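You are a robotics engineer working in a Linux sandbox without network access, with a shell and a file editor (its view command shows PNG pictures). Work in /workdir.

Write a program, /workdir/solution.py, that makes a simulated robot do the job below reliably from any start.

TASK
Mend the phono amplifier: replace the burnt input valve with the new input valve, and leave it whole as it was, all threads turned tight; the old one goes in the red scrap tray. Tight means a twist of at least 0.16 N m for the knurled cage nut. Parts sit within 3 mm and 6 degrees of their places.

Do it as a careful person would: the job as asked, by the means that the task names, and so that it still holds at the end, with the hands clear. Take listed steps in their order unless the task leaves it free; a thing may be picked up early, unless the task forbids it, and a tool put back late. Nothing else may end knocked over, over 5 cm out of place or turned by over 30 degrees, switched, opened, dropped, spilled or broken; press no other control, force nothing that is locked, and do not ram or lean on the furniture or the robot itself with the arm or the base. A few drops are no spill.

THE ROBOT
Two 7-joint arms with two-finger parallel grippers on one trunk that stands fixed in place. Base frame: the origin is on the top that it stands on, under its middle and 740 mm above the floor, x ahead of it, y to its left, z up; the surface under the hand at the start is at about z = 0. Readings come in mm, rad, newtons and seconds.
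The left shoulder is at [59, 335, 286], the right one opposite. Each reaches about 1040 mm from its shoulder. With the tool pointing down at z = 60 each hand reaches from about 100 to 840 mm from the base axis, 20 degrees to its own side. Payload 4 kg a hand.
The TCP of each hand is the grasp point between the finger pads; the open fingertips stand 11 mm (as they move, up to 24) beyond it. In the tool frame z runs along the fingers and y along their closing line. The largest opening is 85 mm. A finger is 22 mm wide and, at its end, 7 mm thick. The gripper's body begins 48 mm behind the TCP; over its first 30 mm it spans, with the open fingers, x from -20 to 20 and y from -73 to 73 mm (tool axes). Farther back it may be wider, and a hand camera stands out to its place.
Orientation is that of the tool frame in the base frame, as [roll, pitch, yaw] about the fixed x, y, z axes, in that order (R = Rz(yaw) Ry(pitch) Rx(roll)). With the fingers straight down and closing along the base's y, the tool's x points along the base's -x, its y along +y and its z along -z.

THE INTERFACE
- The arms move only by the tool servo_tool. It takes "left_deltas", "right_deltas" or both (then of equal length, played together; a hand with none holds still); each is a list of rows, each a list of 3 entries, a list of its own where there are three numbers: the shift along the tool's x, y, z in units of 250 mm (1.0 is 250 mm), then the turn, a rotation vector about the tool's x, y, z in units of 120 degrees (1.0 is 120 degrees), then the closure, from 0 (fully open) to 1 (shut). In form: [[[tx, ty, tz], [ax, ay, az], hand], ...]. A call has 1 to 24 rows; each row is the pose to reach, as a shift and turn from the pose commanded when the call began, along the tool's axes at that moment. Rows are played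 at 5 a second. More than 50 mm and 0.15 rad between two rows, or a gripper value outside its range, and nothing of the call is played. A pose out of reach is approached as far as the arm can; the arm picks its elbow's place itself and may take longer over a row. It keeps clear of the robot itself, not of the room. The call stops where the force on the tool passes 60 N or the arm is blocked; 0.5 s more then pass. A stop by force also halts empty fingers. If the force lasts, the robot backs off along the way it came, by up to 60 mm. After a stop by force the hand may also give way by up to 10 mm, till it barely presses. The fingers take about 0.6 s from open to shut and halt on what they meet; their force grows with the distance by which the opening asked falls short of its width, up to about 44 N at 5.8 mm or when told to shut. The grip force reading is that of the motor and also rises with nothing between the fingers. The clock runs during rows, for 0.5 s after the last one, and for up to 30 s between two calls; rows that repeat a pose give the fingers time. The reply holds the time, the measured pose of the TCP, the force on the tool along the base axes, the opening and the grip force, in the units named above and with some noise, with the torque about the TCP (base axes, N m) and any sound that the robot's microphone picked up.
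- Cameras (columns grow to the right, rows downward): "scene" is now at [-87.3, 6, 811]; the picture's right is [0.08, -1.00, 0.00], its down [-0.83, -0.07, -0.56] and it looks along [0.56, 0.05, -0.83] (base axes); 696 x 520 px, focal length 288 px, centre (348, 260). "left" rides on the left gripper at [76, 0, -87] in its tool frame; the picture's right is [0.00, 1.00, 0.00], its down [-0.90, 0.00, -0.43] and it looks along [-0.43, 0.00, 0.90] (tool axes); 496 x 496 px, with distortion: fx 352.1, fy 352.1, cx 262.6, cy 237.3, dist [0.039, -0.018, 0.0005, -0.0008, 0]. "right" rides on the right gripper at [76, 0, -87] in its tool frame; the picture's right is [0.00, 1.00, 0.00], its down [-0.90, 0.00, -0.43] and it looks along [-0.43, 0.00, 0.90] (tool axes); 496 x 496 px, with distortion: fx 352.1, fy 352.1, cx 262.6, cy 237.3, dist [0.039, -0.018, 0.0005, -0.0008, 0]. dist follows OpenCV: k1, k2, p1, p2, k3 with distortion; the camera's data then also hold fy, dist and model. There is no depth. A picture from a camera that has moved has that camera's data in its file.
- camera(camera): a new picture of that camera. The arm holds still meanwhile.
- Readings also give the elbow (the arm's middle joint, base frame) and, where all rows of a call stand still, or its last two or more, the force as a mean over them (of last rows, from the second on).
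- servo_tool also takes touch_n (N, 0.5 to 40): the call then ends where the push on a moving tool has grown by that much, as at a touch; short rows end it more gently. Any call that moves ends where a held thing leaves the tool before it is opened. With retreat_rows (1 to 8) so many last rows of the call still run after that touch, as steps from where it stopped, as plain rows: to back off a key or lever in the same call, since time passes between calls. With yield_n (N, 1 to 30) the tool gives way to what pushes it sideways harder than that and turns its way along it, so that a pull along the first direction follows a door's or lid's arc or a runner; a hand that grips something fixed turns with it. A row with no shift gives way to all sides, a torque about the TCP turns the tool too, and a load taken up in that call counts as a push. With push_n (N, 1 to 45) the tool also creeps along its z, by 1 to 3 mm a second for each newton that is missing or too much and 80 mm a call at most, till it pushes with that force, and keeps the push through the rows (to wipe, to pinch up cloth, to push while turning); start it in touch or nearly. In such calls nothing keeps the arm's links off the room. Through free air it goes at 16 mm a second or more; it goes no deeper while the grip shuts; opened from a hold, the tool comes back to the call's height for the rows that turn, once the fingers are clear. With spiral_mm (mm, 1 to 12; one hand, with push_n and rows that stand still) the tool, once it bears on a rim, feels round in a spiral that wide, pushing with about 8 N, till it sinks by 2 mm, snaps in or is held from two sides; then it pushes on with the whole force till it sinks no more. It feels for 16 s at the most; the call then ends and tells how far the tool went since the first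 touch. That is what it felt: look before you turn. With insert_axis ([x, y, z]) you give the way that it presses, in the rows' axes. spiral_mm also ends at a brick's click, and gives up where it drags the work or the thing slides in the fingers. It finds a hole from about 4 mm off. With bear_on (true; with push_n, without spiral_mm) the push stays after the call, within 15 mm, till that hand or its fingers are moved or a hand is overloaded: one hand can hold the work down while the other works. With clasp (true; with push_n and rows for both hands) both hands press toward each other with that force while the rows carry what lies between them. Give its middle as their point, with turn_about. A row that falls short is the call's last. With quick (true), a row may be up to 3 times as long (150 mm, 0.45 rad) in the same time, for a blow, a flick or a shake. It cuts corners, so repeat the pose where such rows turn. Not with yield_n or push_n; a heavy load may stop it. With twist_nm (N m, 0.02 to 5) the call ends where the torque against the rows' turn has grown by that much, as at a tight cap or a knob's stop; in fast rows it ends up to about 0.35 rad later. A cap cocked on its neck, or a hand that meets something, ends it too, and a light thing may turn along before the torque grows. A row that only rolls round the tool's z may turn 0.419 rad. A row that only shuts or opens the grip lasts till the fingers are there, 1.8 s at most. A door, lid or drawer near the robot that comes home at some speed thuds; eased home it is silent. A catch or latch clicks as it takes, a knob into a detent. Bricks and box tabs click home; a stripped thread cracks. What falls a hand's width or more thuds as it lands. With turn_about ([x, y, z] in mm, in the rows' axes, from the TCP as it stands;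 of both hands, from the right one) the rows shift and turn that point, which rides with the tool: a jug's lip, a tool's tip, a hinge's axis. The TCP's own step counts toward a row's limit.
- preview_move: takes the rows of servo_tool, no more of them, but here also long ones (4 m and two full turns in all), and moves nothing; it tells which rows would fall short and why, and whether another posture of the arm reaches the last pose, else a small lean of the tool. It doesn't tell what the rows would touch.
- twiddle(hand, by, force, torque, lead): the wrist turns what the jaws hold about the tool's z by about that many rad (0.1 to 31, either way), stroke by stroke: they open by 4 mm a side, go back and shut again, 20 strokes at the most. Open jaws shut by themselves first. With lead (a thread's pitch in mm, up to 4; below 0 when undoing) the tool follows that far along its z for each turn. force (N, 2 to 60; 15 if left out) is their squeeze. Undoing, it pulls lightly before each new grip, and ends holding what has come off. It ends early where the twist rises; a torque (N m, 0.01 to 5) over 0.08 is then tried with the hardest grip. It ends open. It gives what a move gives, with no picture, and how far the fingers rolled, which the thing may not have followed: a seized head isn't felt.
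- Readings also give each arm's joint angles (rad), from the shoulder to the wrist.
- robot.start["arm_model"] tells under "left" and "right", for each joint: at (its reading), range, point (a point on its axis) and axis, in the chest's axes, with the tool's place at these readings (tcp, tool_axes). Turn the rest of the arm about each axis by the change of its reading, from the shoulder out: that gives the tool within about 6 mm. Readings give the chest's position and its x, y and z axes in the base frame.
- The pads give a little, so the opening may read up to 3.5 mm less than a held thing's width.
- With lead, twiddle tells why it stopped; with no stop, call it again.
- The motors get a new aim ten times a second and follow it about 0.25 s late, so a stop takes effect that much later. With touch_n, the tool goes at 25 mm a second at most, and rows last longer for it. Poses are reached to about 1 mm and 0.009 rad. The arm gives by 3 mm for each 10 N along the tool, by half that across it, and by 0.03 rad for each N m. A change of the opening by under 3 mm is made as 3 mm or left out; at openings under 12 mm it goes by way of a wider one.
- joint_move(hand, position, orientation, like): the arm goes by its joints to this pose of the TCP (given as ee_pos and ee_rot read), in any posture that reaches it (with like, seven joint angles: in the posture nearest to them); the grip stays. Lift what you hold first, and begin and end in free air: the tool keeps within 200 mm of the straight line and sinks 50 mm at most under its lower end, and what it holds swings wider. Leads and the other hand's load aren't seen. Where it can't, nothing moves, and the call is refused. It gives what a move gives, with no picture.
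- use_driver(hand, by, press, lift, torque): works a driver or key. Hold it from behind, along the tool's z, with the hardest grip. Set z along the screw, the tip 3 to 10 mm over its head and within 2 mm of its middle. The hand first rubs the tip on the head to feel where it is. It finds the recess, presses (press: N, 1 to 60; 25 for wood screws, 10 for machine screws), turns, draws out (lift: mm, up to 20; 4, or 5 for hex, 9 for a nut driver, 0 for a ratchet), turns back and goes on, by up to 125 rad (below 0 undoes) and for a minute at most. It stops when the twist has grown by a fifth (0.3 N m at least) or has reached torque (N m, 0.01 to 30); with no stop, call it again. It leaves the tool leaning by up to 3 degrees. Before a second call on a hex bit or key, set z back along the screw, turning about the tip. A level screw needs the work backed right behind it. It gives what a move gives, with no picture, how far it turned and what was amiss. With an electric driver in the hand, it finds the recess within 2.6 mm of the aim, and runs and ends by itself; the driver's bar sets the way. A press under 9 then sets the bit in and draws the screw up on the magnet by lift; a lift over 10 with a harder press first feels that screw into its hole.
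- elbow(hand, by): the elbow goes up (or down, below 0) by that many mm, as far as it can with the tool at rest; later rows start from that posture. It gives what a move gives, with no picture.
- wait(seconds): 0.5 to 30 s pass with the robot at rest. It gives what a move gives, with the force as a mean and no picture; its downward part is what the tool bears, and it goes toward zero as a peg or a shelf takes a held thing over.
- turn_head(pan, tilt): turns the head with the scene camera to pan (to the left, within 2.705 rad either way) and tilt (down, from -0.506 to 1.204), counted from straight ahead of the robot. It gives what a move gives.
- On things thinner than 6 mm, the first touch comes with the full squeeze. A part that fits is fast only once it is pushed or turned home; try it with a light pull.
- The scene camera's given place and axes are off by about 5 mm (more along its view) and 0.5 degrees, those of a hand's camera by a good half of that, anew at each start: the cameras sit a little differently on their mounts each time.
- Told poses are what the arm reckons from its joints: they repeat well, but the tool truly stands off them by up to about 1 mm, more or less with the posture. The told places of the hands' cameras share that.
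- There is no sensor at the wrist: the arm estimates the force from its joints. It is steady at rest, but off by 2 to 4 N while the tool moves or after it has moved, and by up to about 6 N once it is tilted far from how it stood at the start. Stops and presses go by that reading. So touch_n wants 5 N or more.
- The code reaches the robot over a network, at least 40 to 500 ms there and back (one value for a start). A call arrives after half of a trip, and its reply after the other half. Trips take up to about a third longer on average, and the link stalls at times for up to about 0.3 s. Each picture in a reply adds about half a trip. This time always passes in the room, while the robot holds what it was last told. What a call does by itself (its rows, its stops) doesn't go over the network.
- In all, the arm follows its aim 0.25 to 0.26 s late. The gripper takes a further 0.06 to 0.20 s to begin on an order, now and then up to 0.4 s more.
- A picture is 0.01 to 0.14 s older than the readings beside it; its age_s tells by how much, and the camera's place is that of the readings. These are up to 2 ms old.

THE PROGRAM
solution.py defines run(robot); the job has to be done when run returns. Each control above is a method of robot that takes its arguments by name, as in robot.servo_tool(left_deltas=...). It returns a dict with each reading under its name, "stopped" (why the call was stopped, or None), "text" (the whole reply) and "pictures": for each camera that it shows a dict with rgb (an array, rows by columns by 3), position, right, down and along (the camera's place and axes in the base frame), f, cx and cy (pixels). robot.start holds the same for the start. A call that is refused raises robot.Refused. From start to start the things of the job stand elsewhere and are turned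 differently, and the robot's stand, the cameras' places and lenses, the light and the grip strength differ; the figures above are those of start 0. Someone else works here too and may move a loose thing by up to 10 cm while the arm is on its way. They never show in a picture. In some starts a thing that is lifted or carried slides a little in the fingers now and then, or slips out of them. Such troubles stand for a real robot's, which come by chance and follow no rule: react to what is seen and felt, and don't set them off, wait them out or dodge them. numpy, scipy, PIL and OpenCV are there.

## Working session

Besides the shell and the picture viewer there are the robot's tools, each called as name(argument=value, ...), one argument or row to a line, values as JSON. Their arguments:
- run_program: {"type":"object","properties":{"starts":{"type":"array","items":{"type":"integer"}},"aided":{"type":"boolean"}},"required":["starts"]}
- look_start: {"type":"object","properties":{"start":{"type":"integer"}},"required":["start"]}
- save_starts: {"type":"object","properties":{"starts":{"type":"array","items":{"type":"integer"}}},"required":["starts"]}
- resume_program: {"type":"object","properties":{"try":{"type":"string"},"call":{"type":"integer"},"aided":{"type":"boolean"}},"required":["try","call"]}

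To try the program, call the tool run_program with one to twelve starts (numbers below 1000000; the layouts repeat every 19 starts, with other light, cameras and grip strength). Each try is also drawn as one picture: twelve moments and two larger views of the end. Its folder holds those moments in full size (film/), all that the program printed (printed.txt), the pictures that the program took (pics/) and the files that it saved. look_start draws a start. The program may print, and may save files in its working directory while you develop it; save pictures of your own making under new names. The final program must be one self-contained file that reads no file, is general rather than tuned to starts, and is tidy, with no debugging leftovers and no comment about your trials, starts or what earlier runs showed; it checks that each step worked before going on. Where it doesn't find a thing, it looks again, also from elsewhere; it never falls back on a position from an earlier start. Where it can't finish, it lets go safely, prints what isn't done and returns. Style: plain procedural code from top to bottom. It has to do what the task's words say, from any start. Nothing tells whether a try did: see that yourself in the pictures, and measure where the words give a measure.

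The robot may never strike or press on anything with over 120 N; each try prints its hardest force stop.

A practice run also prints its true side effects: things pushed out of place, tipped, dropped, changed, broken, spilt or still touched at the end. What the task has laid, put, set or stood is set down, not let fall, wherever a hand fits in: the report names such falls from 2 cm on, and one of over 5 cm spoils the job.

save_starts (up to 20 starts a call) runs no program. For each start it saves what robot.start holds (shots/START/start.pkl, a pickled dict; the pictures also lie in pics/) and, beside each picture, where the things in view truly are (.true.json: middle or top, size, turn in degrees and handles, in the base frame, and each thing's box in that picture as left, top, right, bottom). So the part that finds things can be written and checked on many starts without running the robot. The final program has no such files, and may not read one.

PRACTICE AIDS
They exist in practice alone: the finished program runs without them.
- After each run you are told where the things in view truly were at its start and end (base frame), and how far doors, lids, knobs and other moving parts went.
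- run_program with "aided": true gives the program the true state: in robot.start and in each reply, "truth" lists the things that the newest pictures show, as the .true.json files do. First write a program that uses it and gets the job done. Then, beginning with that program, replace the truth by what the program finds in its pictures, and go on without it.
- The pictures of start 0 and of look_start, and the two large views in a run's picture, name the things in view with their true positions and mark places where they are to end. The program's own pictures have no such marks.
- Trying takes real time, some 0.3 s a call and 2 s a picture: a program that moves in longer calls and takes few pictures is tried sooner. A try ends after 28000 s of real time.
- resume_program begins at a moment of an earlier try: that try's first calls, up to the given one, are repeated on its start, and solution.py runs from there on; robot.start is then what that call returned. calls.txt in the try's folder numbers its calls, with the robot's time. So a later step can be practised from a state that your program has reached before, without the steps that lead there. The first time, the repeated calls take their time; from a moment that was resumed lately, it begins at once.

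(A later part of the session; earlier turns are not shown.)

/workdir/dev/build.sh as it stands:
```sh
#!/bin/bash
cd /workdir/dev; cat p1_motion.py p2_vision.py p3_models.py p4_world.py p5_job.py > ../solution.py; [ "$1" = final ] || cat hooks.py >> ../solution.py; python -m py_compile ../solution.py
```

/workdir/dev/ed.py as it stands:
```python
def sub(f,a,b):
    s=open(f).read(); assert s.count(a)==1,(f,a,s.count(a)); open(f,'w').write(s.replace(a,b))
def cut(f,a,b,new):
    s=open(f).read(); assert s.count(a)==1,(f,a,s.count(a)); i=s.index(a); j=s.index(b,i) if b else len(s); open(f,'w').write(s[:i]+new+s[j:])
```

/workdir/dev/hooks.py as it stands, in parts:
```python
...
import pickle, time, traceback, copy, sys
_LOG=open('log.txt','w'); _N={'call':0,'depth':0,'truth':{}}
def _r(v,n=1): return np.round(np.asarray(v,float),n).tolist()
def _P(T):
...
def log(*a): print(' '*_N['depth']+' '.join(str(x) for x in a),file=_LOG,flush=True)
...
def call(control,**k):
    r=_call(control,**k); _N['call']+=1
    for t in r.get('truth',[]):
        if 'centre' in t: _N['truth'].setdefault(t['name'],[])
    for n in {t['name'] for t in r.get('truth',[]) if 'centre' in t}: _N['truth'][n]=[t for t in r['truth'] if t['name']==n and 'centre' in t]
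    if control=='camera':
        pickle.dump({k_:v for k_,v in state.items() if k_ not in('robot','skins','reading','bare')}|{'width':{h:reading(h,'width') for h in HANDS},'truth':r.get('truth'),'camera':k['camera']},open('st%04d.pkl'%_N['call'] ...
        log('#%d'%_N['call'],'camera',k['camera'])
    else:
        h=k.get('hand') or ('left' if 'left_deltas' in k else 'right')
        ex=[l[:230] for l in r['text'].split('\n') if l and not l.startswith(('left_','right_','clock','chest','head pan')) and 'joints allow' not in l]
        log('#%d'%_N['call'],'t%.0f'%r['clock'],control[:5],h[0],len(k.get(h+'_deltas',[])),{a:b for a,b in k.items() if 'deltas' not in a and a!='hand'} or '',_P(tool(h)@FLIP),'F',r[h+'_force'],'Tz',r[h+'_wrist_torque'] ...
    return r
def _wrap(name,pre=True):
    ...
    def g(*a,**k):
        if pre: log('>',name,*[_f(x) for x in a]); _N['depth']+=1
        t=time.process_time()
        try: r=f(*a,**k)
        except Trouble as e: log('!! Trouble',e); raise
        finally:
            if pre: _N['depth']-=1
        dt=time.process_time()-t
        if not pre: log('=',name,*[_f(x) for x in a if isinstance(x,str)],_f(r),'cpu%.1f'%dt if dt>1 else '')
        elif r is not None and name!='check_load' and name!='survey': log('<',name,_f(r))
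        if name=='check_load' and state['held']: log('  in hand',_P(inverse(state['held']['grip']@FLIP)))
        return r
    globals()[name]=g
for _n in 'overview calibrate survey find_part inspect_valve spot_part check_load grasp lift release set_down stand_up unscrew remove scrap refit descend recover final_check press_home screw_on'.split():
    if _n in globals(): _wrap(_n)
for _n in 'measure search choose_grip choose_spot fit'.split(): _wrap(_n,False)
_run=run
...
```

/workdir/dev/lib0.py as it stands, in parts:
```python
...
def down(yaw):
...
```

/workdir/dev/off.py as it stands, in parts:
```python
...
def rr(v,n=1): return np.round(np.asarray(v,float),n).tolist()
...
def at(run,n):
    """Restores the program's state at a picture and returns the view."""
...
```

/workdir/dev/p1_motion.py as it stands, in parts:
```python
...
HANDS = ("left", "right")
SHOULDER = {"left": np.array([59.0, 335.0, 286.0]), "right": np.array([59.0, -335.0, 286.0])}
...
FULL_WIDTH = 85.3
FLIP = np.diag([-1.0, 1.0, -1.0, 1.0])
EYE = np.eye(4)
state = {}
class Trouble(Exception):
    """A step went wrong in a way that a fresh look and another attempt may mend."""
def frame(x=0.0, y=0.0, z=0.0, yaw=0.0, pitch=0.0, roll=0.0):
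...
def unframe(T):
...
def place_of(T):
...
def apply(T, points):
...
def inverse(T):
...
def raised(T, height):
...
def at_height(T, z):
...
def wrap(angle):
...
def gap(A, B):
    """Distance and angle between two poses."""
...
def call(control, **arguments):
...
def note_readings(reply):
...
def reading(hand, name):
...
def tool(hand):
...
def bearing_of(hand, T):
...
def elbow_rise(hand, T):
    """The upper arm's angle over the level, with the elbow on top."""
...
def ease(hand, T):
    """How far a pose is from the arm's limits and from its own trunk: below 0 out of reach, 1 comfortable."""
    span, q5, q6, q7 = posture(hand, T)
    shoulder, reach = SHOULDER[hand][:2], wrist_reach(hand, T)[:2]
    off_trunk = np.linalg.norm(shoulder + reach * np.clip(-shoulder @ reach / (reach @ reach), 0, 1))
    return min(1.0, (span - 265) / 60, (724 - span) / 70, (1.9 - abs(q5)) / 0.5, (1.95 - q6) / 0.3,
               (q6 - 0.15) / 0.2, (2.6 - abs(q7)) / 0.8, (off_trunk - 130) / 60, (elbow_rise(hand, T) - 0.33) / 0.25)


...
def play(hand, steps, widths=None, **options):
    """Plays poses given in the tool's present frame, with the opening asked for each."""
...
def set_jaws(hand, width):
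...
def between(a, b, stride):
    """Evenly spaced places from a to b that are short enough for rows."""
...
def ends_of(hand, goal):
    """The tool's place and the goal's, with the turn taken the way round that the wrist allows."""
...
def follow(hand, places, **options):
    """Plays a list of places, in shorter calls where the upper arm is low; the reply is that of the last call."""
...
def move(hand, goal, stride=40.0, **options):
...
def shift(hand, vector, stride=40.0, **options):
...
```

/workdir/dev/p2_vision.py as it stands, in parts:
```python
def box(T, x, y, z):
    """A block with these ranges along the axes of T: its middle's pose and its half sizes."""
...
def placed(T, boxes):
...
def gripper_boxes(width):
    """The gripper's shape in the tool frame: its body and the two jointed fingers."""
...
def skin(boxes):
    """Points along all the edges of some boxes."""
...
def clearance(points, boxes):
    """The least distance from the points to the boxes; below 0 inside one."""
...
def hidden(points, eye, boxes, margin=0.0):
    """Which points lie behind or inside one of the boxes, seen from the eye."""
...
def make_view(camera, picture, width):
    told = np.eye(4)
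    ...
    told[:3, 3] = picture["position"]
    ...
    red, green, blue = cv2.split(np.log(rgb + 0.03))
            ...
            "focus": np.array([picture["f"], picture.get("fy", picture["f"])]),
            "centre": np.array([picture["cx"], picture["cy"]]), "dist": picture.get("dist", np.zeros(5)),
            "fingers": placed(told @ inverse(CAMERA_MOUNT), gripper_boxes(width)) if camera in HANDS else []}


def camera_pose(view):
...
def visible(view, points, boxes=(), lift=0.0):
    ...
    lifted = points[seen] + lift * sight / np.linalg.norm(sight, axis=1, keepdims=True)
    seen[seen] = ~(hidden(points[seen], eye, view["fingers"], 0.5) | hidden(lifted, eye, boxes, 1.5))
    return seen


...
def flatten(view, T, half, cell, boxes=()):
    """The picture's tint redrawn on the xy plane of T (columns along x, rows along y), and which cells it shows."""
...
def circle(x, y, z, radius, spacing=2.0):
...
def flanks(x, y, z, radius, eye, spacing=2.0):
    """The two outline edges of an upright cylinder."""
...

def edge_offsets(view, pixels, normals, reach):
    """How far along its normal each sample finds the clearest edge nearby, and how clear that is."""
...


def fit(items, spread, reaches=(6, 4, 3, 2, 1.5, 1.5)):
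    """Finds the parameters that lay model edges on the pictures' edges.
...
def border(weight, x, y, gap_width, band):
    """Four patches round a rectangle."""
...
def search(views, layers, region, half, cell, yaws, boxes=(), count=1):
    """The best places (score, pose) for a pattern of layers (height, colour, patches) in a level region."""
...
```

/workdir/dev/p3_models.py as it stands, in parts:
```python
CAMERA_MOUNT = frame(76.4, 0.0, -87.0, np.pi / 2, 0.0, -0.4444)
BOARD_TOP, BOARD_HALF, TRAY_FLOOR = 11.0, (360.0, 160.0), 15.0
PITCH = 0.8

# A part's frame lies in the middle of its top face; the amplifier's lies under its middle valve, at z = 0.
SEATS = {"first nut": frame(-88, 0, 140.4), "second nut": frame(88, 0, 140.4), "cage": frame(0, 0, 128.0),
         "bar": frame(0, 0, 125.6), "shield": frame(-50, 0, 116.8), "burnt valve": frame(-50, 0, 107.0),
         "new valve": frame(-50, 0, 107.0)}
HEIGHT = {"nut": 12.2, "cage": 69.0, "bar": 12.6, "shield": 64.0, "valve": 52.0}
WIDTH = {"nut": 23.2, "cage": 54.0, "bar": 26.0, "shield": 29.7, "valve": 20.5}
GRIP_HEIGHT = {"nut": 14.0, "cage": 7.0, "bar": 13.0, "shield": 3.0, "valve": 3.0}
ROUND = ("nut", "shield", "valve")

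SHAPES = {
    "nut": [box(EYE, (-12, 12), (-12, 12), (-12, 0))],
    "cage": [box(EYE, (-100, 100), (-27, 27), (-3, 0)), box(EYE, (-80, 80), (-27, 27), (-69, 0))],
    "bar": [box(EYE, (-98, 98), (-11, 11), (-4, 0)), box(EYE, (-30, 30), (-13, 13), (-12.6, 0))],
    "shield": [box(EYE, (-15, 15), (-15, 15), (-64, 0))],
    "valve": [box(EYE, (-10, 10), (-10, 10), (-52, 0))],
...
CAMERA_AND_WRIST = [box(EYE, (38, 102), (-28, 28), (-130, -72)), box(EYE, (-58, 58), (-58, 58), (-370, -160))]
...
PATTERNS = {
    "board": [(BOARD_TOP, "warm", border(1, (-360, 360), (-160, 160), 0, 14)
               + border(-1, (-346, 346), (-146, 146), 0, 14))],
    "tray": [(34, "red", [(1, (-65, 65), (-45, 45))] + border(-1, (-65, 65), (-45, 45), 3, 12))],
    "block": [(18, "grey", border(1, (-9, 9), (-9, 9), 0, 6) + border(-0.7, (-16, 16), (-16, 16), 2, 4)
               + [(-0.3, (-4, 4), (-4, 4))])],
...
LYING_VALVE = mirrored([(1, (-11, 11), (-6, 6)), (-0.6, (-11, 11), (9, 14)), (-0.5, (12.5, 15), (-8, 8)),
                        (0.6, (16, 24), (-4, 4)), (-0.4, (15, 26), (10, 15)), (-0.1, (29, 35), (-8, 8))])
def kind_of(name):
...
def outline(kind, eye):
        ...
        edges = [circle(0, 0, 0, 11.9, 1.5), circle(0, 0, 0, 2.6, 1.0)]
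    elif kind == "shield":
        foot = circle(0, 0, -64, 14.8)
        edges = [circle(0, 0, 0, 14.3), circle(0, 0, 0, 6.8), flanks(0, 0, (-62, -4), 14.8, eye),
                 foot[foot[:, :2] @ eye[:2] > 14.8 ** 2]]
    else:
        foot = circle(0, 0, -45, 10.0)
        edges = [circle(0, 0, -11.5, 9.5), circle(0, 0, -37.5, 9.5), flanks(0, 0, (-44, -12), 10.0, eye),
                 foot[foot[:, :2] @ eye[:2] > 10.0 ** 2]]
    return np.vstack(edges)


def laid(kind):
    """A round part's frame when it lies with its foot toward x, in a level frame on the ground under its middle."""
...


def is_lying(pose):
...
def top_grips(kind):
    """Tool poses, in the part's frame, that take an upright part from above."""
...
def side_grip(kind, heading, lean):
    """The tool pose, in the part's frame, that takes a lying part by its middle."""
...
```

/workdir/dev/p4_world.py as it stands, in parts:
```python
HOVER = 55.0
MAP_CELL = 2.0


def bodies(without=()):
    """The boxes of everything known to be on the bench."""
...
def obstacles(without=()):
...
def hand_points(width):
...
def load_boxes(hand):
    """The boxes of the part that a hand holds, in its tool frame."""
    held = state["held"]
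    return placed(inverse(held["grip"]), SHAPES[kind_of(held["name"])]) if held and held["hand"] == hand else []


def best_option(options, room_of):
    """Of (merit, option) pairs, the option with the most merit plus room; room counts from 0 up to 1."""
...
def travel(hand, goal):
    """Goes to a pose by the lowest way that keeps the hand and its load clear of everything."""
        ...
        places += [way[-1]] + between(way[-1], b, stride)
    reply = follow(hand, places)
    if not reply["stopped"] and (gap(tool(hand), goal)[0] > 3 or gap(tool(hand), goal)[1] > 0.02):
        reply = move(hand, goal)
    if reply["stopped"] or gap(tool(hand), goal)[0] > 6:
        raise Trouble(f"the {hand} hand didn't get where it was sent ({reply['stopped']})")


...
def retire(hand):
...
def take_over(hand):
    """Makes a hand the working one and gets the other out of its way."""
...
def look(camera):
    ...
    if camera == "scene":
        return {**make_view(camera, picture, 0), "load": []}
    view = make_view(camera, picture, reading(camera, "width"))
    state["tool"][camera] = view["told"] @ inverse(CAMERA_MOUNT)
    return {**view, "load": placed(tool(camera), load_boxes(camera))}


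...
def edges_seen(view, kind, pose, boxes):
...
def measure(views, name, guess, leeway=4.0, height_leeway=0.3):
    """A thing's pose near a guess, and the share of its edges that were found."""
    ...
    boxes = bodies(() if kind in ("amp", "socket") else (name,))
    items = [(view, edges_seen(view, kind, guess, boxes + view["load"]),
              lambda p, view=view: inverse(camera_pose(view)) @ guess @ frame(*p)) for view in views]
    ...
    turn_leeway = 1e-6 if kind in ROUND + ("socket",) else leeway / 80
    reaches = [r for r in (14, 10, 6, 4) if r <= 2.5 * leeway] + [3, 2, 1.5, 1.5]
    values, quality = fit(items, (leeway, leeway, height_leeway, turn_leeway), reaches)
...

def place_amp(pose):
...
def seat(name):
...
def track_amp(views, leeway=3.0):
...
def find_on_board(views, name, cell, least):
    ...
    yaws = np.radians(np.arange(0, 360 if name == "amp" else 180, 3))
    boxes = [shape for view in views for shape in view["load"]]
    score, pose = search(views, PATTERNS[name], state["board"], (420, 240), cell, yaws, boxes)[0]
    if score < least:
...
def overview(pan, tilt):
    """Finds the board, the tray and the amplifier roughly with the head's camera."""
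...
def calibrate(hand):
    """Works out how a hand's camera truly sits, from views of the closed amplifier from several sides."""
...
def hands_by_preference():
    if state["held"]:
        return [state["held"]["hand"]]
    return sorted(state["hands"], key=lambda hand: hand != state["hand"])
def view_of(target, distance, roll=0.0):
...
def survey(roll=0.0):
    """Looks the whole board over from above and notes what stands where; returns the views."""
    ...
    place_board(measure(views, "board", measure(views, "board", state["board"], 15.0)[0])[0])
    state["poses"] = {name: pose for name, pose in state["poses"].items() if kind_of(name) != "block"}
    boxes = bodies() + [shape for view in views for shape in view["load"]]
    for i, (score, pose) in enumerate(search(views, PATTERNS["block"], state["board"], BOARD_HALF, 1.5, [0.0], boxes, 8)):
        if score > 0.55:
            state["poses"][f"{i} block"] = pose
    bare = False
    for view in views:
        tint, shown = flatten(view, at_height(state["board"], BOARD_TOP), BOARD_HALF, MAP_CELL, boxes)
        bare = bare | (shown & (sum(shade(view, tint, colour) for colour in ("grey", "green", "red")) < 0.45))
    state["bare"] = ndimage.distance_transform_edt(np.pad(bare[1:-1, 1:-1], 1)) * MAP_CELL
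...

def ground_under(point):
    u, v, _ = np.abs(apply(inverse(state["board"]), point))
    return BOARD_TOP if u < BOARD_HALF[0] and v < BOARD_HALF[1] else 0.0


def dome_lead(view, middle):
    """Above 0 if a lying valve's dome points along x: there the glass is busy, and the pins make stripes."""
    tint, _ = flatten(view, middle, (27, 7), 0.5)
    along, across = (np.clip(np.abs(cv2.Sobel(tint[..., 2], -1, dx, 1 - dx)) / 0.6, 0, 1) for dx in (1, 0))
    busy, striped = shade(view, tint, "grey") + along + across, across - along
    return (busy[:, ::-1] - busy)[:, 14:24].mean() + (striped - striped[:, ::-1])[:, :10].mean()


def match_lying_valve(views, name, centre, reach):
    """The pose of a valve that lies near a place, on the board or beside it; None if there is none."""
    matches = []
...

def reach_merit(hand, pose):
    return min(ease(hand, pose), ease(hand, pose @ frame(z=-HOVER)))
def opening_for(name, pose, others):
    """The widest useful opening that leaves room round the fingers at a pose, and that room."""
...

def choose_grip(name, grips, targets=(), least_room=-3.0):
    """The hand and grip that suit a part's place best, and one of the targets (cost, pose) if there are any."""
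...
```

```bash
cd /workdir/dev; mkdir -p old; cp p[1-5]_*.py old/; python - <<'E'
from ed import *
sub('p1_motion.py','''(off_trunk - 130) / 60, (elbow_rise(hand, T) - 0.33) / 0.25)''','''(off_trunk - 130) / 60,
               (elbow_rise(hand, T) * np.cos(q7 / 2) - 0.28) / 0.25)''')
sub('p1_motion.py','from its own trunk: below','from the bench: below')
# vision
sub('p2_vision.py','def edge_offsets(','''def near_half(z, radius, eye):
    """The side of a ring round the z axis that faces the eye."""
    ring = circle(0, 0, z, radius, 1.5)
    return ring[ring[:, :2] @ eye[:2] > radius ** 2]


def dome(z, radius, eye):
    """The outline of a half ball that stands on the height z."""
    x, y, height = eye - [0, 0, z]
    distance = np.linalg.norm([x, y, height])
    facing = frame(0, 0, z, np.arctan2(y, x), np.arccos(height / distance))
    ring = circle(0, 0, radius ** 2 / distance, radius * np.sqrt(max(1 - (radius / distance) ** 2, 0)), 1.5)
    ring = np.hstack([apply(facing, ring[:, :3]), ring[:, 3:] @ facing[:3, :3].T])
    return ring[ring[:, 2] > z]


def edge_offsets(''')
cut('p3_models.py','''    elif kind == "shield":''','    return np.vstack(edges)','''    elif kind == "shield":
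        edges = [circle(0, 0, 0, 14.3, 1.2), circle(0, 0, 0, 6.8, 1.2), flanks(0, 0, (-62, -4), 14.8, eye, 6.0),
                 near_half(-64, 14.8, eye)]
    else:
        edges = [dome(-10.25, 10.2, eye), circle(0, 0, -3.7, 6.45, 1.5), near_half(-15, 9.15, eye),
                 near_half(-44.8, 10.15, eye), flanks(0, 0, (-44, -12), 10.2, eye, 4.0)]
''')
sub('p3_models.py','''BOARD_TOP, BOARD_HALF, TRAY_FLOOR = 11.0, (360.0, 160.0), 15.0
PITCH = 0.8
''','''BOARD_TOP, BOARD_HALF, TRAY_FLOOR, CHASSIS_TOP = 11.0, (360.0, 160.0), 15.0, 52.0
PITCH, THREAD, STROKE = 0.8, 38.8, 3.8
''')
sub('p3_models.py','def laid(kind):','''def top_pattern(kind, ground):
    """The pattern of a part that stands on that ground."""
    x, y, _ = SHAPES[kind][0][1]
    inset, sunk = (0.3 * x, 0.5 * x * (kind == "valve")) if kind in ROUND else (1.0, 0.0)
    return [(ground + HEIGHT[kind] - sunk, "red" if kind == "bar" else "grey",
             [(1, (inset - x, x - inset), (inset - y, y - inset))] + border(-1, (-x, x), (-y, y), 2, 6))]


def lying_pattern(kind, ground):
    return [(ground + WIDTH[kind] / 2, "grey", LYING_VALVE)]


def upright(kind):
    """A part's frame when it stands, in a level frame on the ground under its middle."""
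    return frame(z=HEIGHT[kind])


def laid(kind):''')
# world
f='p4_world.py'
sub(f,'''    reaches = [r for r in (14, 10, 6, 4) if r <= 2.5 * leeway] + [3, 2, 1.5, 1.5]''','''    reaches = [r for r in (14, 10, 6, 4) if r <= 2.5 * max(leeway, height_leeway)] + [3, 2, 1.5, 1.5]''')
sub(f,'''    state["poses"] = {name: pose for name, pose in state["poses"].items() if kind_of(name) != "block"}
    boxes = bodies() + [shape for view in views for shape in view["load"]]
    for i, (score, pose) in enumerate(search(views, PATTERNS["block"], state["board"], BOARD_HALF, 1.5, [0.0], boxes, 8)):
        if score > 0.55:
            state["poses"][f"{i} block"] = pose
    bare = False
    for view in views:
        tint, shown = flatten(view, at_height(state["board"], BOARD_TOP), BOARD_HALF, MAP_CELL, boxes)
''','''    if "bare" not in state:
        blocks = search(views, PATTERNS["block"], state["board"], BOARD_HALF, 1.5, [0.0], bodies(), 8)
        state["poses"].update({f"{i} block": pose for i, (score, pose) in enumerate(blocks) if score > 0.55})
    bare = False
    for view in views:
        tint, shown = flatten(view, at_height(state["board"], BOARD_TOP), BOARD_HALF, MAP_CELL, bodies())
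''')
sub('p2_vision.py','''hidden(points[seen], eye, view["fingers"], 0.5) |''','''hidden(points[seen], eye, view["fingers"], 0.5) |''')
cut(f,'def ground_under(','def dome_lead','''def ground_under(point):
    """The height of the surface at a place."""
    for pose, half, height in ((state["poses"]["tray"], (62, 42), TRAY_FLOOR),
                               (state["poses"]["amp"] @ frame(y=28), (105, 75), CHASSIS_TOP),
                               (state["board"], np.add(BOARD_HALF, 4), BOARD_TOP)):
        if np.all(np.abs(apply(inverse(pose), point[:3])[:2]) < half):
            return height
    return 0.0


def grounds_near(point, reach):
    return {ground_under(point[:3] + [dx, dy, 0]) for dx in (-reach, 0, reach) for dy in (-reach, 0, reach)}


''')
cut(f,'def match_lying_valve(','def reach_merit(','''def match_lying(views, name, centre, reach):
    """The pose of a round part that lies near a place; None if there is none."""
    kind, boxes, matches = kind_of(name), bodies((name,)), []
    for ground in grounds_near(centre, reach):
        layers = lying_pattern(kind, ground)
        _, pose = search(views, layers, frame(*centre[:2]), (reach + 38, reach + 38), 1.0,
                         np.radians(np.arange(0, 180, 5)), boxes)[0]
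        score, pose = search(views, layers, pose, (42, 24), 0.5, np.radians(np.arange(-6, 7, 1.5)), boxes)[0]
        if score > 0.6 and ground_under(pose[:3, 3]) == ground:
            matches.append((score, at_height(pose, ground)))
    if not matches:
        return None
    _, pose = max(matches, key=lambda match: match[0])
    lead = np.mean([dome_lead(view, raised(pose, WIDTH[kind] / 2)) for view in views])
    return pose @ frame(yaw=np.pi * (lead > 0)) @ laid(kind) if abs(lead) > 0.3 or name == "burnt valve" else None


def match_upright(views, name, centre, heading):
    """The pose of a part that stands near a place, turned about as it was; None if there is none."""
    kind, matches = kind_of(name), []
    reach = 40 + SHAPES[kind][0][1][0]
    yaws = np.zeros(1) if kind in ROUND else np.radians(np.arange(-90, 90, 2))
    for ground in grounds_near(centre, 20):
        _, pose = search(views, top_pattern(kind, ground), frame(*centre[:2], 0, heading), (reach, reach), 1.5, yaws,
                         bodies((name,)))[0]
        pose, _ = measure(views, name, at_height(pose, ground) @ upright(kind), 5.0)
        matches.append(measure(views, name, pose, 2.0))
    pose, quality = max(matches, key=lambda match: match[1])
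    return pose if quality > CLEAR else None


def match_seated(views, name):
    """The pose of a part that sits on its seat, perhaps too high; None if it doesn't."""
    pose, quality = max((measure(views, name, raised(seat(name), height), 0.8, 2.0) for height in (0, 3, 6)),
                        key=lambda match: match[1])
    return pose if quality > CLEAR else None


def find_part(name):
    """Searches the bench for a part that isn't where it was, from other sides too if need be."""
    kind, last = kind_of(name), state["lost"][name]
    heading = 0.0 if last is None or is_lying(last) else unframe(last)[3]
    was_on_amp = last is not None and np.linalg.norm((last - seat(name))[:2, 3]) < 40
    yaws = np.radians(np.arange(0, 180, 6))
    for roll in (0.0, 1.2, -1.2):
        views, places = survey(roll), []
        if was_on_amp and match_seated(view_of(seat(name)[:3, 3], 170, roll), name) is not None:
            state["seated"].add(name)
            return seat(name)
        for ground in (BOARD_TOP, CHASSIS_TOP):
            patterns = [(top_pattern(kind, ground), yaws[:1] if kind in ROUND else yaws)] * (last is not None)
            for layers, turns in patterns + [(lying_pattern(kind, ground), yaws)] * (kind in ("valve", "shield")):
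                places += [(score, at_height(pose, layers[0][0])[:3, 3]) for score, pose in
                           search(views, layers, state["board"], (430, 230), 2, turns, bodies(), 4)
                           if score > 0.25 and (ground_under(pose[:3, 3]) == CHASSIS_TOP) == (ground == CHASSIS_TOP)]
        tried = []
        for _, place in sorted(places, key=lambda pair: -pair[0]):
            if len(tried) < 3 and all(np.linalg.norm((place - other)[:2]) > 25 for other in tried):
                tried.append(place)
                views = view_of(place, 210, roll - 0.9) + view_of(place, 210, roll + 0.9)
                pose = match_upright(views, name, place, heading) if views and last is not None else None
                if pose is None and views and kind in ("valve", "shield"):
                    pose = match_lying(views, name, place, 25)
                if pose is not None:
                    return pose
    raise Trouble(f"the {name} isn't to be seen")


def find_lost():
    for name in list(state["lost"]):
        state["poses"][name] = find_part(name)
        del state["lost"][name]


def lose(name, pose, reason):
    """Notes that a part has to be searched for, and where it was last."""
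    state["lost"][name] = pose
    state["seated"].discard(name)
    state["poses"].pop(name, None)
    state["spots"].pop(name, None)
    raise Trouble(f"the {name} {reason}")


def spot_part(hand, name, reach=10.0):
    """Checks and refines a part's pose from just above it."""
    views, known = [look(hand)], state["poses"][name]
    if is_lying(known):
        pose = match_lying(views, name, apply(known, (0, 0, -HEIGHT[kind_of(name)] / 2)), reach)
    elif name in state["seated"] and track_amp(views):
        pose = match_seated(views, name)
    else:
        pose, quality = measure(views, name, known)
        pose = pose if quality > CLEAR else None
    if pose is None:
        lose(name, known, "isn't where it was")
    state["poses"][name] = pose


def is_holding(hand, name):
    return abs(reading(hand, "width") - WIDTH[kind_of(name)]) < 3.5 and reading(hand, "gripper_force") > 8


def held_pose():
    return tool(state["hand"]) @ inverse(state["held"]["grip"])


def check_grip():
    name, pose = state["held"]["name"], held_pose()
    if not is_holding(state["hand"], name):
        state["held"] = None
        lose(name, pose, "has left the fingers")


def check_load():
    """Measures how the held part sits in the fingers; returns the view."""
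    hand, held = state["hand"], state["held"]
    view, kind, pads = look(hand), kind_of(held["name"]), frame(z=15)
    check_grip()
    to_camera, best = inverse(camera_pose(view)) @ tool(hand) @ pads, (CLEAR, held["grip"])
    for slide in [EYE] + [frame(x, 0, z, pitch=tip) for x in (-5, 0, 5) for z in (0, 6) for tip in (-0.15, 0, 0.15)]:
        part = slide @ inverse(pads) @ inverse(held["grip"])
        values, quality = fit([(view, edges_seen(view, kind, tool(hand) @ pads @ part, []),
                                lambda p: to_camera @ frame(*p) @ part)],
                              (2, 0.3, 2, 1e-6 if kind in ROUND else 0.01, 0.04, 0.004), (8, 6, 4, 3, 2, 1.5, 1.5))
        if quality > best[0]:
            best = quality, inverse(pads @ frame(*values) @ part)
            if slide is EYE and quality > 0.65:
                break
    held["grip"] = best[1]
    return view


''')
cut(f,'def choose_grip(',None,'''def choose_grip(name, grips, onward=lambda hand, grip: 1.0, least_room=-3.0):
    """The hand and grip that suit a part's place best, and its next place by the onward merit; None if none does."""
    pose, others, options = state["poses"][name], obstacles((name,)), []
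    for hand in state["hands"]:
        for grip in grips:
            merit = reach_merit(hand, pose @ grip)
            merit = min(merit, onward(hand, grip)) if merit > 0 else merit
            if merit > 0:
                options.append((merit + 0.6 * (hand == state["hand"]), (hand, grip)))
    return best_option(options, lambda option: (opening_for(name, pose @ option[1], others)[1] - least_room) / 12)


def choose_spot(name, hand, grip, rest, fetches):
    """A bare place on the board for a part, from which one of the (hand, grip) pairs can fetch it again.

    Returns the part's pose there, or None; rest is its pose over the ground."""
    if (rest @ grip)[2, 2] > -0.45:
        return None
    kind = kind_of(name)
    body, points = skin(placed(rest, SHAPES[kind])), hand_points(WIDTH[kind] + 16)
    saved = [shape for other, spot in state["spots"].items() if other != name for shape in spot["body"]]
    fetching = [shape for other, spot in state["spots"].items() if other != name for shape in spot["hand"]]
    present, things = obstacles((name,)), bodies((name,)) + saved + fetching
    grid = np.array([(u, v) for u in range(-340, 341, 20) for v in range(-140, 141, 14)], float)
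    options = []
    for yaw in np.arange(0, 2 * np.pi, np.pi / (6 if kind in ROUND else 12)):
        cells = np.round((grid[:, None] + apply(frame(yaw=yaw), body)[:, :2] + BOARD_HALF) / MAP_CELL).astype(int)
        margins = state["bare"][np.clip(cells[..., 1], 0, state["bare"].shape[0] - 1),
                                np.clip(cells[..., 0], 0, state["bare"].shape[1] - 1)].min(axis=1)
        for (u, v), margin in zip(grid[margins > 8], margins[margins > 8]):
            pose = state["board"] @ frame(u, v, BOARD_TOP, yaw) @ rest
            merit = reach_merit(hand, pose @ grip)
            if merit > 0.05:
                next_hand, next_grip = max(fetches, key=lambda fetch: ease(fetch[0], pose @ fetch[1]))
                merit = min(merit, reach_merit(next_hand, pose @ next_grip), 0.8)
                if merit > 0.05:
                    options.append((merit + min(margin, 30) / 60 - gap(pose, seat(name))[0] / 500,
                                    (pose, pose @ next_grip)))

    def room_of(option):
        room = clearance(apply(option[0] @ inverse(rest), body), things) - 8
        for T, boxes in ((option[0] @ grip, present), (option[1], present + saved)):
            for back in (0, HOVER):
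                if room >= 0:
                    room = min(room, clearance(apply(T @ frame(z=-back), points), boxes) - 4)
        return room / 5

    choice = best_option(options, room_of)
    if choice is None:
        return None
    state["spots"][name] = {"body": placed(choice[0], SHAPES[kind]),
                            "hand": placed(choice[1], gripper_boxes(WIDTH[kind] + 16) + CAMERA_AND_WRIST)}
    return choice[0]


def set_places_aside():
    """Keeps room on the board for the large parts before the small ones are put down."""
    for name in ("cage", "bar", "shield"):
        if name in state["seated"] and name not in state["spots"]:
            choice = choose_grip(name, top_grips(name)[::12 if name == "shield" else 1], least_room=-50)
            if choice:
                choose_spot(name, *choice, upright(name), [choice])


''')
sub(f,'''    return placed(inverse(held["grip"]), SHAPES[kind_of(held["name"])]) if held and held["hand"] == hand else []''','''    return placed(inverse(held["grip"]), SHAPES[kind_of(held["name"])]) if held and hand == state["hand"] else []''')
sub(f,'''        return [state["held"]["hand"]]''','''        return [state["hand"]]''')
sub(f,'MAP_CELL = 2.0\n','MAP_CELL = 2.0\nCLEAR = 0.5\n')
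# the load hides things like the fingers do, except when it is itself measured
sub(f,'''        return {**make_view(camera, picture, 0), "load": []}
    view = make_view(camera, picture, reading(camera, "width"))
    state["tool"][camera] = view["told"] @ inverse(CAMERA_MOUNT)
    return {**view, "load": placed(tool(camera), load_boxes(camera))}''','''        return make_view(camera, picture, 0)
    view = make_view(camera, picture, reading(camera, "width"))
    state["tool"][camera] = view["told"] @ inverse(CAMERA_MOUNT)
    return {**view, "load": placed(tool(camera), load_boxes(camera))}''')
sub('p2_vision.py','''"dist": picture.get("dist", np.zeros(5)),
''','''"dist": picture.get("dist", np.zeros(5)), "load": [],
''')
sub('p2_vision.py','''hidden(lifted, eye, boxes, 1.5))''','''hidden(lifted, eye, [*boxes, *view["load"]], 1.5))''')
sub(f,'guess, boxes + view["load"]),','guess, boxes),')
sub(f,'''    boxes = [shape for view in views for shape in view["load"]]
    score, pose = search(views, PATTERNS[name], state["board"], (420, 240), cell, yaws, boxes)[0]''','''    score, pose = search(views, PATTERNS[name], state["board"], (420, 240), cell, yaws)[0]''')
sub(f,'edges_seen(view, kind, tool(hand) @ pads @ part, []),','edges_seen({**view, "load": []}, kind, tool(hand) @ pads @ part, []),')
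sub(f,'''    reply = follow(hand, places)
    if not reply["stopped"] and (gap''','''    reply = follow(hand, places)
    if load_boxes(hand):
        check_grip()
    if not reply["stopped"] and (gap''')
E
cat > p5_job.py <<'E'
def descend(hand, goal, beyond=0.0):
    """Goes down to a pose, slowly at the end, until it touches; returns how far above the pose it ended."""
    a, b = ends_of(hand, goal)
    over, near, under = (b + [0, 0, dz, 0, 0, 0] for dz in (a[2] - b[2], min(9.0, a[2] - b[2]), -beyond))
    follow(hand, between(a, over, 5) + between(over, near, 20) + between(near, under, 1.6), touch_n=6)
    return tool(hand)[2, 3] - goal[2, 3]


def grasp(name, hand, grip):
    """Takes hold of a part where it is seen to be; returns the grip that came of it."""
    take_over(hand)
    state["asked"][hand], _ = opening_for(name, state["poses"][name] @ grip, obstacles((name,)))
    planned = state["poses"][name]
    travel(hand, planned @ grip @ frame(z=-HOVER))
    spot_part(hand, name)
    if gap(state["poses"][name], planned)[0] > 12 or gap(state["poses"][name], planned)[1] > 0.3:
        raise Trouble(f"the {name} has moved")
    goal = state["poses"][name] @ grip
    a, over = ends_of(hand, goal @ frame(z=10 - HOVER))
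    follow(hand, between(a, over, 20) + between(over, np.append(goal[:3, 3], over[3:]), 20), touch_n=9)
    spot_part(hand, name)
    in_hand = inverse(tool(hand)) @ state["poses"][name]
    if gap(tool(hand), state["poses"][name] @ grip)[0] > 5:
        raise Trouble(f"the fingers didn't get round the {name}")
    set_jaws(hand, 0)
    if not is_holding(hand, name):
        lose(name, state["poses"][name], "isn't between the fingers")
    return inverse(frame(in_hand[0, 3], 0, in_hand[2, 3]) @ frame(*-inverse(grip)[:3, 3]) @ inverse(grip))


def stroke(hand, turn, **options):
    """Grips the nut, turns it (anticlockwise above 0), lets go and turns back, following the thread."""
    count = int(abs(turn) / 0.41) + 1
    rolls = [frame(yaw=-turn * i / count) for i in range(count + 1)]
    shut, opened = WIDTH["nut"] - 6.5, WIDTH["nut"] + 9
    steps = rolls + [rolls[-1]] + rolls[-2::-1] + [frame(z=-turn * PITCH / (2 * np.pi))]
    return play(hand, steps, [shut] * (count + 1) + [opened] * (count + 2), **options)


def nut_grip(name, hand, roll):
    """The grip on a seated nut that leaves the wrist at this angle."""
    heading = bearing_of(hand, seat(name) @ FLIP) + np.pi + roll
    return frame(z=GRIP_HEIGHT["nut"], yaw=heading - unframe(seat(name))[3]) @ FLIP


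def amp_hand(name):
    """The hand that reaches a part's seat best."""
    return max(state["hands"], key=lambda hand: 0.3 * (hand == state["hand"]) + max(
        reach_merit(hand, seat(name) @ grip) for grip in top_grips(kind_of(name))))


def unscrew(name, hand):
    """Turns the gripped nut until it comes off its thread."""
    while state["turns"][name] > 2.9 * STROKE:
        state["turns"][name] -= STROKE
        if stroke(hand, STROKE)["stopped"]:
            raise Trouble(f"the {name} doesn't turn")
    state["turns"][name] = 0.0
    for _ in range(4):
        if "come off" in call("twiddle", hand=hand, by=-20, lead=-PITCH, force=30)["text"]:
            state["asked"][hand] = 0
            return
    raise Trouble(f"the {name} doesn't come off")


def pick(name, choice):
    """Takes a part up with the chosen hand and grip, the first bit slowly."""
    if choice is None:
        raise Trouble(f"no hand can get at the {name}")
    hand, grip = choice[0], grasp(name, *choice)
    if name in state["seated"] and kind_of(name) == "nut":
        unscrew(name, hand)
    a, b = ends_of(hand, raised(tool(hand), 15 if name in state["seated"] else 5))
    state["held"] = {"name": name, "grip": grip}
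    state["seated"].discard(name)
    state["poses"].pop(name)
    state["spots"].pop(name, None)
    follow(hand, between(a, b, 2.5) + between(b, b + [0, 0, 20, 0, 0, 0], 10))
    check_load()


def pick_from_above(name, onward=lambda hand, grip: 1.0):
    if name in state["seated"] and kind_of(name) == "nut":
        pick(name, (amp_hand(name), nut_grip(name, amp_hand(name), -STROKE / 2)))
    else:
        pick(name, choose_grip(name, top_grips(kind_of(name)), onward))


def straight_grips(kind):
    return [side_grip(kind, heading, lean) for heading in (0, np.pi) for lean in (0, -0.3, 0.3)]


def slanted_grips(kind):
    """Grips on a lying part, from its top end, that still lean little enough when it stands."""
    return [side_grip(kind, 0, -lean) for lean in (0.85, 0.7, 0.55)] + [
        side_grip(kind, np.pi, lean) for lean in (0.85, 0.7)]


def release(pose):
    """Lets go of the held part, notes where it is left and backs the hand off."""
    hand, name = state["hand"], state["held"]["name"]
    set_jaws(hand, opening_for(name, tool(hand), obstacles())[0])
    state["held"], state["poses"][name] = None, pose
    move(hand, tool(hand) @ frame(z=-HOVER), 15)


def set_down(pose, leeway=4.0):
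    """Carries the held part to a pose on a level surface and leaves it there."""
    hand, held = state["hand"], state["held"]
    travel(hand, raised(pose @ held["grip"], 25))
    view = check_load()
    if ground_under(pose[:3, 3]) == TRAY_FLOOR and measure([view], "tray", state["poses"]["tray"])[1] < 0.4:
        raise Trouble("the tray isn't where it was")
    short = descend(hand, pose @ held["grip"], 8)
    check_grip()
    if short > leeway:
        raise Trouble(f"the {held['name']} didn't come down on its place")
    shift(hand, (0, 0, 1.0))
    release(pose)


def put_aside():
    """Stands the held part on the board, or lays it where it can be taken at a slant if it is held too flat."""
    hand, name, grip = state["hand"], state["held"]["name"], state["held"]["grip"]
    kind, pose = kind_of(name), None
    if grip[2, 2] < -0.45:
        set_places_aside()
        fetches = [(amp_hand(name), other) for other in top_grips(kind)[::6]] if kind == "valve" else [(hand, grip)]
        pose = choose_spot(name, hand, grip, upright(kind), fetches)
    if pose is None and kind in ("valve", "shield"):
        fetches = [(other, slanted) for other in state["hands"] for slanted in slanted_grips(kind)[1::3]]
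        pose = choose_spot(name, hand, grip, laid(kind), fetches)
    if pose is None:
        raise Trouble(f"there is no room for the {name}")
    set_down(pose)
    spot_part(hand, name)


def stand_up(name):
    """Sees to it that a loose part stands on the board, ready to be taken from above."""
    for _ in range(4):
        if state["held"]:
            put_aside()
        if not is_lying(state["poses"][name]):
            return
        kind = kind_of(name)
        pick(name, choose_grip(name, slanted_grips(kind), least_room=4) or choose_grip(name, straight_grips(kind)))
    raise Trouble(f"the {name} can't be stood up")


def remove(name):
    if name in state["seated"] or (not state["held"] and ground_under(state["poses"][name][:3, 3]) == CHASSIS_TOP):
        stand_up(name)
        pick_from_above(name)
    stand_up(name)


def in_tray(name):
    return name in state["poses"] and ground_under(apply(state["poses"][name], (0, 0, -26))) == TRAY_FLOOR


def scrap(name):
    """Lays a valve in the tray, leaning as far as the grip allows so that it settles on its side."""
    if in_tray(name):
        return
    if not state["held"]:
        pick(name, choose_grip(name, (straight_grips if is_lying(state["poses"][name]) else top_grips)("valve")))
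    hand, grip, options = state["hand"], state["held"]["grip"], []
    for yaw in np.arange(0, 2 * np.pi, np.pi / 12):
        for lean, height in ((np.pi / 2, 10.3), (0.75, 4.1), (0.55, 3.1)):
            for spin in np.arctan2(grip[0, 1], grip[1, 1]) + np.array([0, np.pi]):
                level = at_height(state["poses"]["tray"], TRAY_FLOOR) @ frame(yaw=yaw)
                pose = level @ frame(-26, 0, height, pitch=lean) @ frame(z=HEIGHT["valve"], yaw=spin)
                if (pose @ grip)[2, 2] < -0.6 and reach_merit(hand, pose @ grip) > 0:
                    options.append((reach_merit(hand, pose @ grip) + lean + 0.2 * abs(np.cos(yaw)), (pose, level)))
    choice = best_option(options, lambda o: (clearance(apply(o[0] @ grip, hand_points(36)), obstacles()) - 3) / 8)
    if choice is None:
        raise Trouble("the tray is out of reach")
    set_down(choice[0], 9.0)
    state["poses"][name] = choice[1] @ frame(yaw=np.pi) @ laid("valve")
    spot_part(hand, name, 25.0)
    if not in_tray(name):
        raise Trouble(f"the {name} isn't in the tray")


def seatings(name, hand, grip):
    """(merit, turn) for the ways in which a part so held goes on its seat; best is the way it sat."""
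    kind = kind_of(name)
    headings = [place_of(nut_grip(name, hand, STROKE / 2))[3]] if kind == "nut" else [0, np.pi]
    turns = [wrap(heading - place_of(grip)[3]) for heading in headings]
    turns = [turn if kind in ROUND else np.pi * round(turn / np.pi) for turn in turns]
    return [(reach_merit(hand, seat(name) @ frame(yaw=turn) @ grip)
             * (1 if abs(turn) < 0.1 or kind in ("nut", "valve") else 0.05), turn) for turn in turns]


def line_up(name, heights):
    """Brings the held part over its seat, looking at both from each height; returns the tool's pose for the seat."""
    hand, held = state["hand"], state["held"]
    turn = frame(yaw=max(seatings(name, hand, held["grip"]))[1])
    travel(hand, raised(seat(name) @ turn @ held["grip"], heights[0]))
    for height in heights:
        if height != heights[0] and descend(hand, raised(seat(name) @ turn @ held["grip"], height)) > 3:
            raise Trouble(f"the {name} met something on the way to its seat")
        view = check_load()
        if not track_amp([view], 1.5) and height == heights[0]:
            raise Trouble("the amplifier isn't where it was")
        if kind_of(name) == "valve" and height == heights[0]:
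            pose, quality = measure([view], "socket", state["poses"]["amp"], 1.5)
            if quality < CLEAR:
                raise Trouble("the socket isn't free")
            place_amp(pose)
    return seat(name) @ turn @ held["grip"]


def sits_home(name):
    """Whether the picture shows the part right down on its seat."""
    pose = match_seated([{**look(state["hand"]), "load": []}], name)
    return pose is not None and pose[2, 3] - seat(name)[2, 3] < 2.0


def press_home(name, goal):
    """Pushes the held valve or shield on until it snaps in, feeling round for the socket if it doesn't."""
    hand = state["hand"]
    for force in (20, 32):
        a, b = ends_of(hand, at_height(tool(hand), goal[2, 3] - 0.3 * force - 2))
        push = force - max(reading(hand, "force")[2] - 3, 0)
        if "snap" in follow(hand, between(a, b, 1.2), touch_n=float(np.clip(push, 8, 40)))["text"]:
            return
    if sits_home(name):
        return
    move(hand, raised(goal, 10), 5)
    check_load()
    descend(hand, goal)
    if "snap" not in play(hand, [EYE] * 2, push_n=22, spiral_mm=3)["text"] and not sits_home(name):
        raise Trouble(f"the {name} doesn't snap in")


def screw_on(name):
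    """Starts the held nut on its stud, runs it down and turns it tight."""
    hand = state["hand"]
    stroke(hand, -STROKE, push_n=6)
    state["held"], state["turns"][name] = None, STROKE
    state["seated"].add(name)
    track_amp([look(hand)], 1.5)
    move(hand, raised(seat(name) @ nut_grip(name, hand, STROKE / 2), (THREAD - STROKE) * PITCH / (2 * np.pi)))
    while state["turns"][name] < THREAD - 2 * STROKE:
        if stroke(hand, -STROKE, twist_nm=0.3)["stopped"]:
            break
        state["turns"][name] += STROKE
    for _ in range(5):
        text = call("twiddle", hand=hand, by=20, lead=PITCH, force=15, torque=0.24)["text"]
        if "rose to the torque" in text:
            state["asked"][hand] = WIDTH["nut"] + 12
            move(hand, raised(tool(hand), HOVER), 15)
            return
    raise Trouble(f"the {name} doesn't get tight")


def refit(name):
    kind = kind_of(name)
    if state["held"] and state["held"]["grip"][2, 2] > -0.9 or not state["held"]:
        stand_up(name)
        pick_from_above(name, lambda hand, grip: max(seatings(name, hand, grip))[0])
    hand = state["hand"]
    goal = line_up(name, APPROACH[kind])
    if descend(hand, goal, 3) > FIRST_TOUCH[kind] + 4:
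        play(hand, [EYE] * 2, push_n=8, spiral_mm=4)
    check_grip()
    if kind == "nut":
        screw_on(name)
    else:
        if kind in ("valve", "shield"):
            press_home(name, goal)
        state["seated"].add(name)
        release(seat(name))
    spot_part(hand, name)
    if state["poses"][name][2, 3] - seat(name)[2, 3] > 2.5:
        raise Trouble(f"the {name} sits too high")


def get_bearings(attempt):
    """Finds the board, the amplifier and the tray, and sets both hands' cameras by the amplifier."""
    overview(*((0.0, 1.0), (0.3, 0.9), (-0.3, 0.9), (0.0, 0.8))[attempt % 4])
    distance = {hand: gap(frame(*SHOULDER[hand]), state["poses"]["tray"])[0] for hand in HANDS}
    for hand in sorted(HANDS, key=lambda hand: -abs(distance[hand] - 520)):
        if hand not in state["hands"]:
            calibrate(hand)
    if not state["hands"]:
        raise Trouble("no hand can get at the amplifier")


def recover():
    """Gets the working hand clear and has a fresh look at the bench."""
    hand = state["hand"]
    if not state["held"]:
        set_jaws(hand, min(max(reading(hand, "width") + 10 * (reading(hand, "gripper_force") > 8), 15), FULL_WIDTH))
    if tool(hand)[2, 3] < 200:
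        shift(hand, (0, 0, 40), 8)
    if state["held"]:
        check_load()
    if not state["lost"]:
        survey()


def let_go():
    """Leaves whatever is still held on the bench and takes both hands out of the way."""
    for action in (put_aside, lambda: set_down(at_height(held_pose(), 40), np.inf)):
        if state["held"]:
            try:
                action()
            except (Trouble, state["robot"].Refused) as trouble:
                print(trouble)
    for hand in HANDS:
        try:
            retire(hand)
        except (Trouble, state["robot"].Refused) as trouble:
            print(trouble)


def run(robot):
    state.clear()
    state.update({"robot": robot, "reading": {}, "tool": {}, "skins": {}, "board tint": {},
                  "mount": {camera: EYE for camera in HANDS + ("scene",)}, "hands": [], "hand": "left", "held": None,
                  "asked": {hand: FULL_WIDTH for hand in HANDS}, "poses": {}, "spots": {}, "lost": {"new valve": None},
                  "seated": set(SEATS) - {"new valve"}, "turns": {"first nut": THREAD, "second nut": THREAD},
                  "surroundings": [box(EYE, (-900, 1200), (-900, 900), (0, 300))]})
    note_readings(robot.start)
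    covers = ["first nut", "second nut", "cage", "bar", "shield"]
    steps = ([("find", None, "amplifier"), ("stand up", stand_up, "new valve")]
             + [("take off", remove, name) for name in covers] + [("scrap", scrap, "burnt valve")]
             + [("fit", refit, name) for name in ["new valve"] + covers[::-1]])
    attempt = 0
    while steps and attempt < 6:
        _, action, name = steps[0]
        try:
            if action is None:
                get_bearings(attempt)
            else:
                if attempt:
                    recover()
                find_lost()
                action(name)
            steps, attempt = steps[1:], 0
        except (Trouble, robot.Refused) as trouble:
            print(f"Trying again: {trouble}")
            attempt += 1
    let_go()
    print("Not done: " + ", ".join(f"{verb} the {name}" for verb, _, name in steps) if steps else "The job is done.")
E
python - <<'E'
from ed import *
sub('p3_models.py','ROUND = ("nut", "shield", "valve")\n','''ROUND = ("nut", "shield", "valve")
# Heights over the seat: those from which the part and its seat are looked at, and where it should first bear.
APPROACH = {"nut": (40, 16), "cage": (90, 20), "bar": (45, 20), "shield": (70,), "valve": (55, 14)}
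FIRST_TOUCH = {"nut": 3.5, "cage": 0.0, "bar": 0.0, "shield": 8.0, "valve": 6.0}
''')
sub('hooks.py',"if k_ not in('robot','skins','reading','bare')","if k_ not in('robot','skins','reading','bare')")
sub('hooks.py',"find_part inspect_valve spot_part check_load grasp lift release set_down stand_up unscrew remove scrap refit descend recover final_check press_home screw_on","find_part spot_part check_load grasp pick release set_down stand_up unscrew remove scrap refit descend recover let_go press_home screw_on")
sub('hooks.py',"'measure search choose_grip choose_spot fit'","'measure search choose_grip choose_spot fit match_lying match_upright match_seated sits_home'")
sub('hooks.py',"except Trouble as e: log('!! Trouble',e); raise","except Trouble as e:\n            if not hasattr(e,'seen'): log('!! Trouble',e); e.seen=1\n            raise")
sub('hooks.py',"        if name=='check_load' and state['held']: log('  in hand',_P(inverse(state['held']['grip']@FLIP)))","        if name=='check_load' and state['held']: log('  in hand',_P(inverse(state['held']['grip']@FLIP)),'q%.2f n%d'%(max(_N['q']),len(_N['q'])))\n        if name=='fit': _N['q'].append(r[1])")
sub('hooks.py',"        t=time.process_time()\n","        t=time.process_time()\n        if name=='check_load': _N['q']=[]\n")
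sub('hooks.py',"'depth':0,","'depth':0,'q':[],")
E
./build.sh; cat > t17.py <<'E'
from off import *
# seated / standing checks on earlier pictures
for run,n,name in [('012_start13',152,'burnt valve'),('012_start13',154,'burnt valve'),('012_start13',139,'shield'),('012_start13',141,'shield'),('012_start13',126,'bar'),('012_start13',128,'bar'),('012_start13',113,'cage'),('012_start13',115,'cage'),('012_start13',68,'first nut'),('012_start13',70,'first nut'),
  ('013_start4',193,'new valve'),('013_start4',190,'new valve'),('013_start2',175,'new valve'),('013_start2',172,'new valve'),('013_start2',192,'shield'),('013_start2',210,'bar'),('013_start2',248,'first nut'),('013_start2',273,'second nut'),('013_start2',241,'first nut')]:
    v=at(run,n); v['load']=[]; ok=track_amp([v])
    print(run,n,name,ok,[ '%.1f/%.2f'%(P[2,3]-seat(name)[2,3],q) for P,q in (measure([v],name,raised(seat(name),h),.8,2.) for h in (0,3,6))])
for run,n,name in [('013_start4',177,'new valve'),('013_start4',179,'new valve'),('013_start2',160,'new valve'),('013_start2',162,'new valve'),('013_start4',196,'shield'),('013_start2',178,'shield'),('013_start2',180,'shield'),('012_start13',167,'new valve')]:
    v=at(run,n); P,q=measure([v],name,state['poses'][name]); print(run,n,name,rr((P-state['poses'][name])[:3,3]),'%.2f'%q)
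v=at('012_start13',165); state['lost']={}; print(match_lying([v],'burnt valve',np.array([166,180,25.]),25))
for run,n in [('012_start13',160),('013_start2',153)]:
    v=at(run,n); print(measure([v],'tray',state['poses']['tray'])[1])
E
python t17.py
```

```text
012_start13 152 burnt valve True ['1.2/0.48', '2.3/0.51', '3.6/0.47']
012_start13 154 burnt valve True ['1.6/0.40', '3.5/0.45', '6.4/0.39']
012_start13 139 shield True ['-0.1/0.86', '0.1/0.84', '0.4/0.84']
012_start13 141 shield True ['-0.0/0.81', '0.0/0.81', '4.8/0.15']
012_start13 126 bar True ['0.0/0.94', '0.1/0.94', '0.1/0.94']
012_start13 128 bar True ['0.2/0.91', '0.2/0.92', '0.4/0.60']
012_start13 113 cage True ['0.6/0.88', '0.6/0.88', '0.7/0.87']
012_start13 115 cage True ['0.8/0.87', '0.8/0.86', '0.7/0.70']
012_start13 68 first nut True ['0.4/0.97', '1.0/0.97', '1.6/0.97']
012_start13 70 first nut True ['0.0/0.89', '0.3/0.89', '6.3/0.11']
013_start4 193 new valve True ['-0.5/0.66', '0.5/0.67', '2.9/0.54']
013_start4 190 new valve True ['-0.1/0.81', '2.3/0.53', '5.5/0.28']
013_start2 175 new valve True ['0.4/0.36', '3.6/0.36', '5.8/0.32']
013_start2 172 new valve True ['2.4/0.76', '2.7/0.72', '5.2/0.41']
013_start2 192 shield True ['-0.4/0.74', '-0.3/0.73', '4.4/0.15']
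013_start2 210 bar True ['0.1/0.95', '0.2/0.96', '0.3/0.95']
013_start2 248 first nut True ['-0.4/0.90', '0.3/0.90', '1.0/0.90']
013_start2 273 second nut True ['-0.5/0.94', '0.1/0.94', '0.8/0.94']
013_start2 241 first nut True ['3.8/0.96', '3.9/0.96', '4.2/0.96']
013_start4 177 new valve [-0.1, -1.2, 0.1] 0.80
013_start4 179 new valve [0.1, -0.3, -0.1] 0.82
013_start2 160 new valve [0.5, 0.9, 0.0] 0.71
013_start2 162 new valve [0.2, 0.3, 0.0] 0.80
013_start4 196 shield [1.0, -1.4, -0.3] 0.71
013_start2 178 shield [-1.0, -0.9, -0.3] 0.76
013_start2 180 shield [0.2, 0.3, -0.4] 0.66
012_start13 167 new valve [-2.6, 2.0, -0.0] 0.07
[[ 4.21495614e-17  7.25374371e-01 -6.88354576e-01  1.61395674e+02]
 [-4.44163701e-17  6.88354576e-01  7.25374371e-01  2.01859734e+02]
 [ 1.00000000e+00  0.00000000e+00  6.12323400e-17  2.52500000e+01]
 [ 0.00000000e+00  0.00000000e+00  0.00000000e+00  1.00000000e+00]]
0.6737811889260541
0.7063375114924243
```

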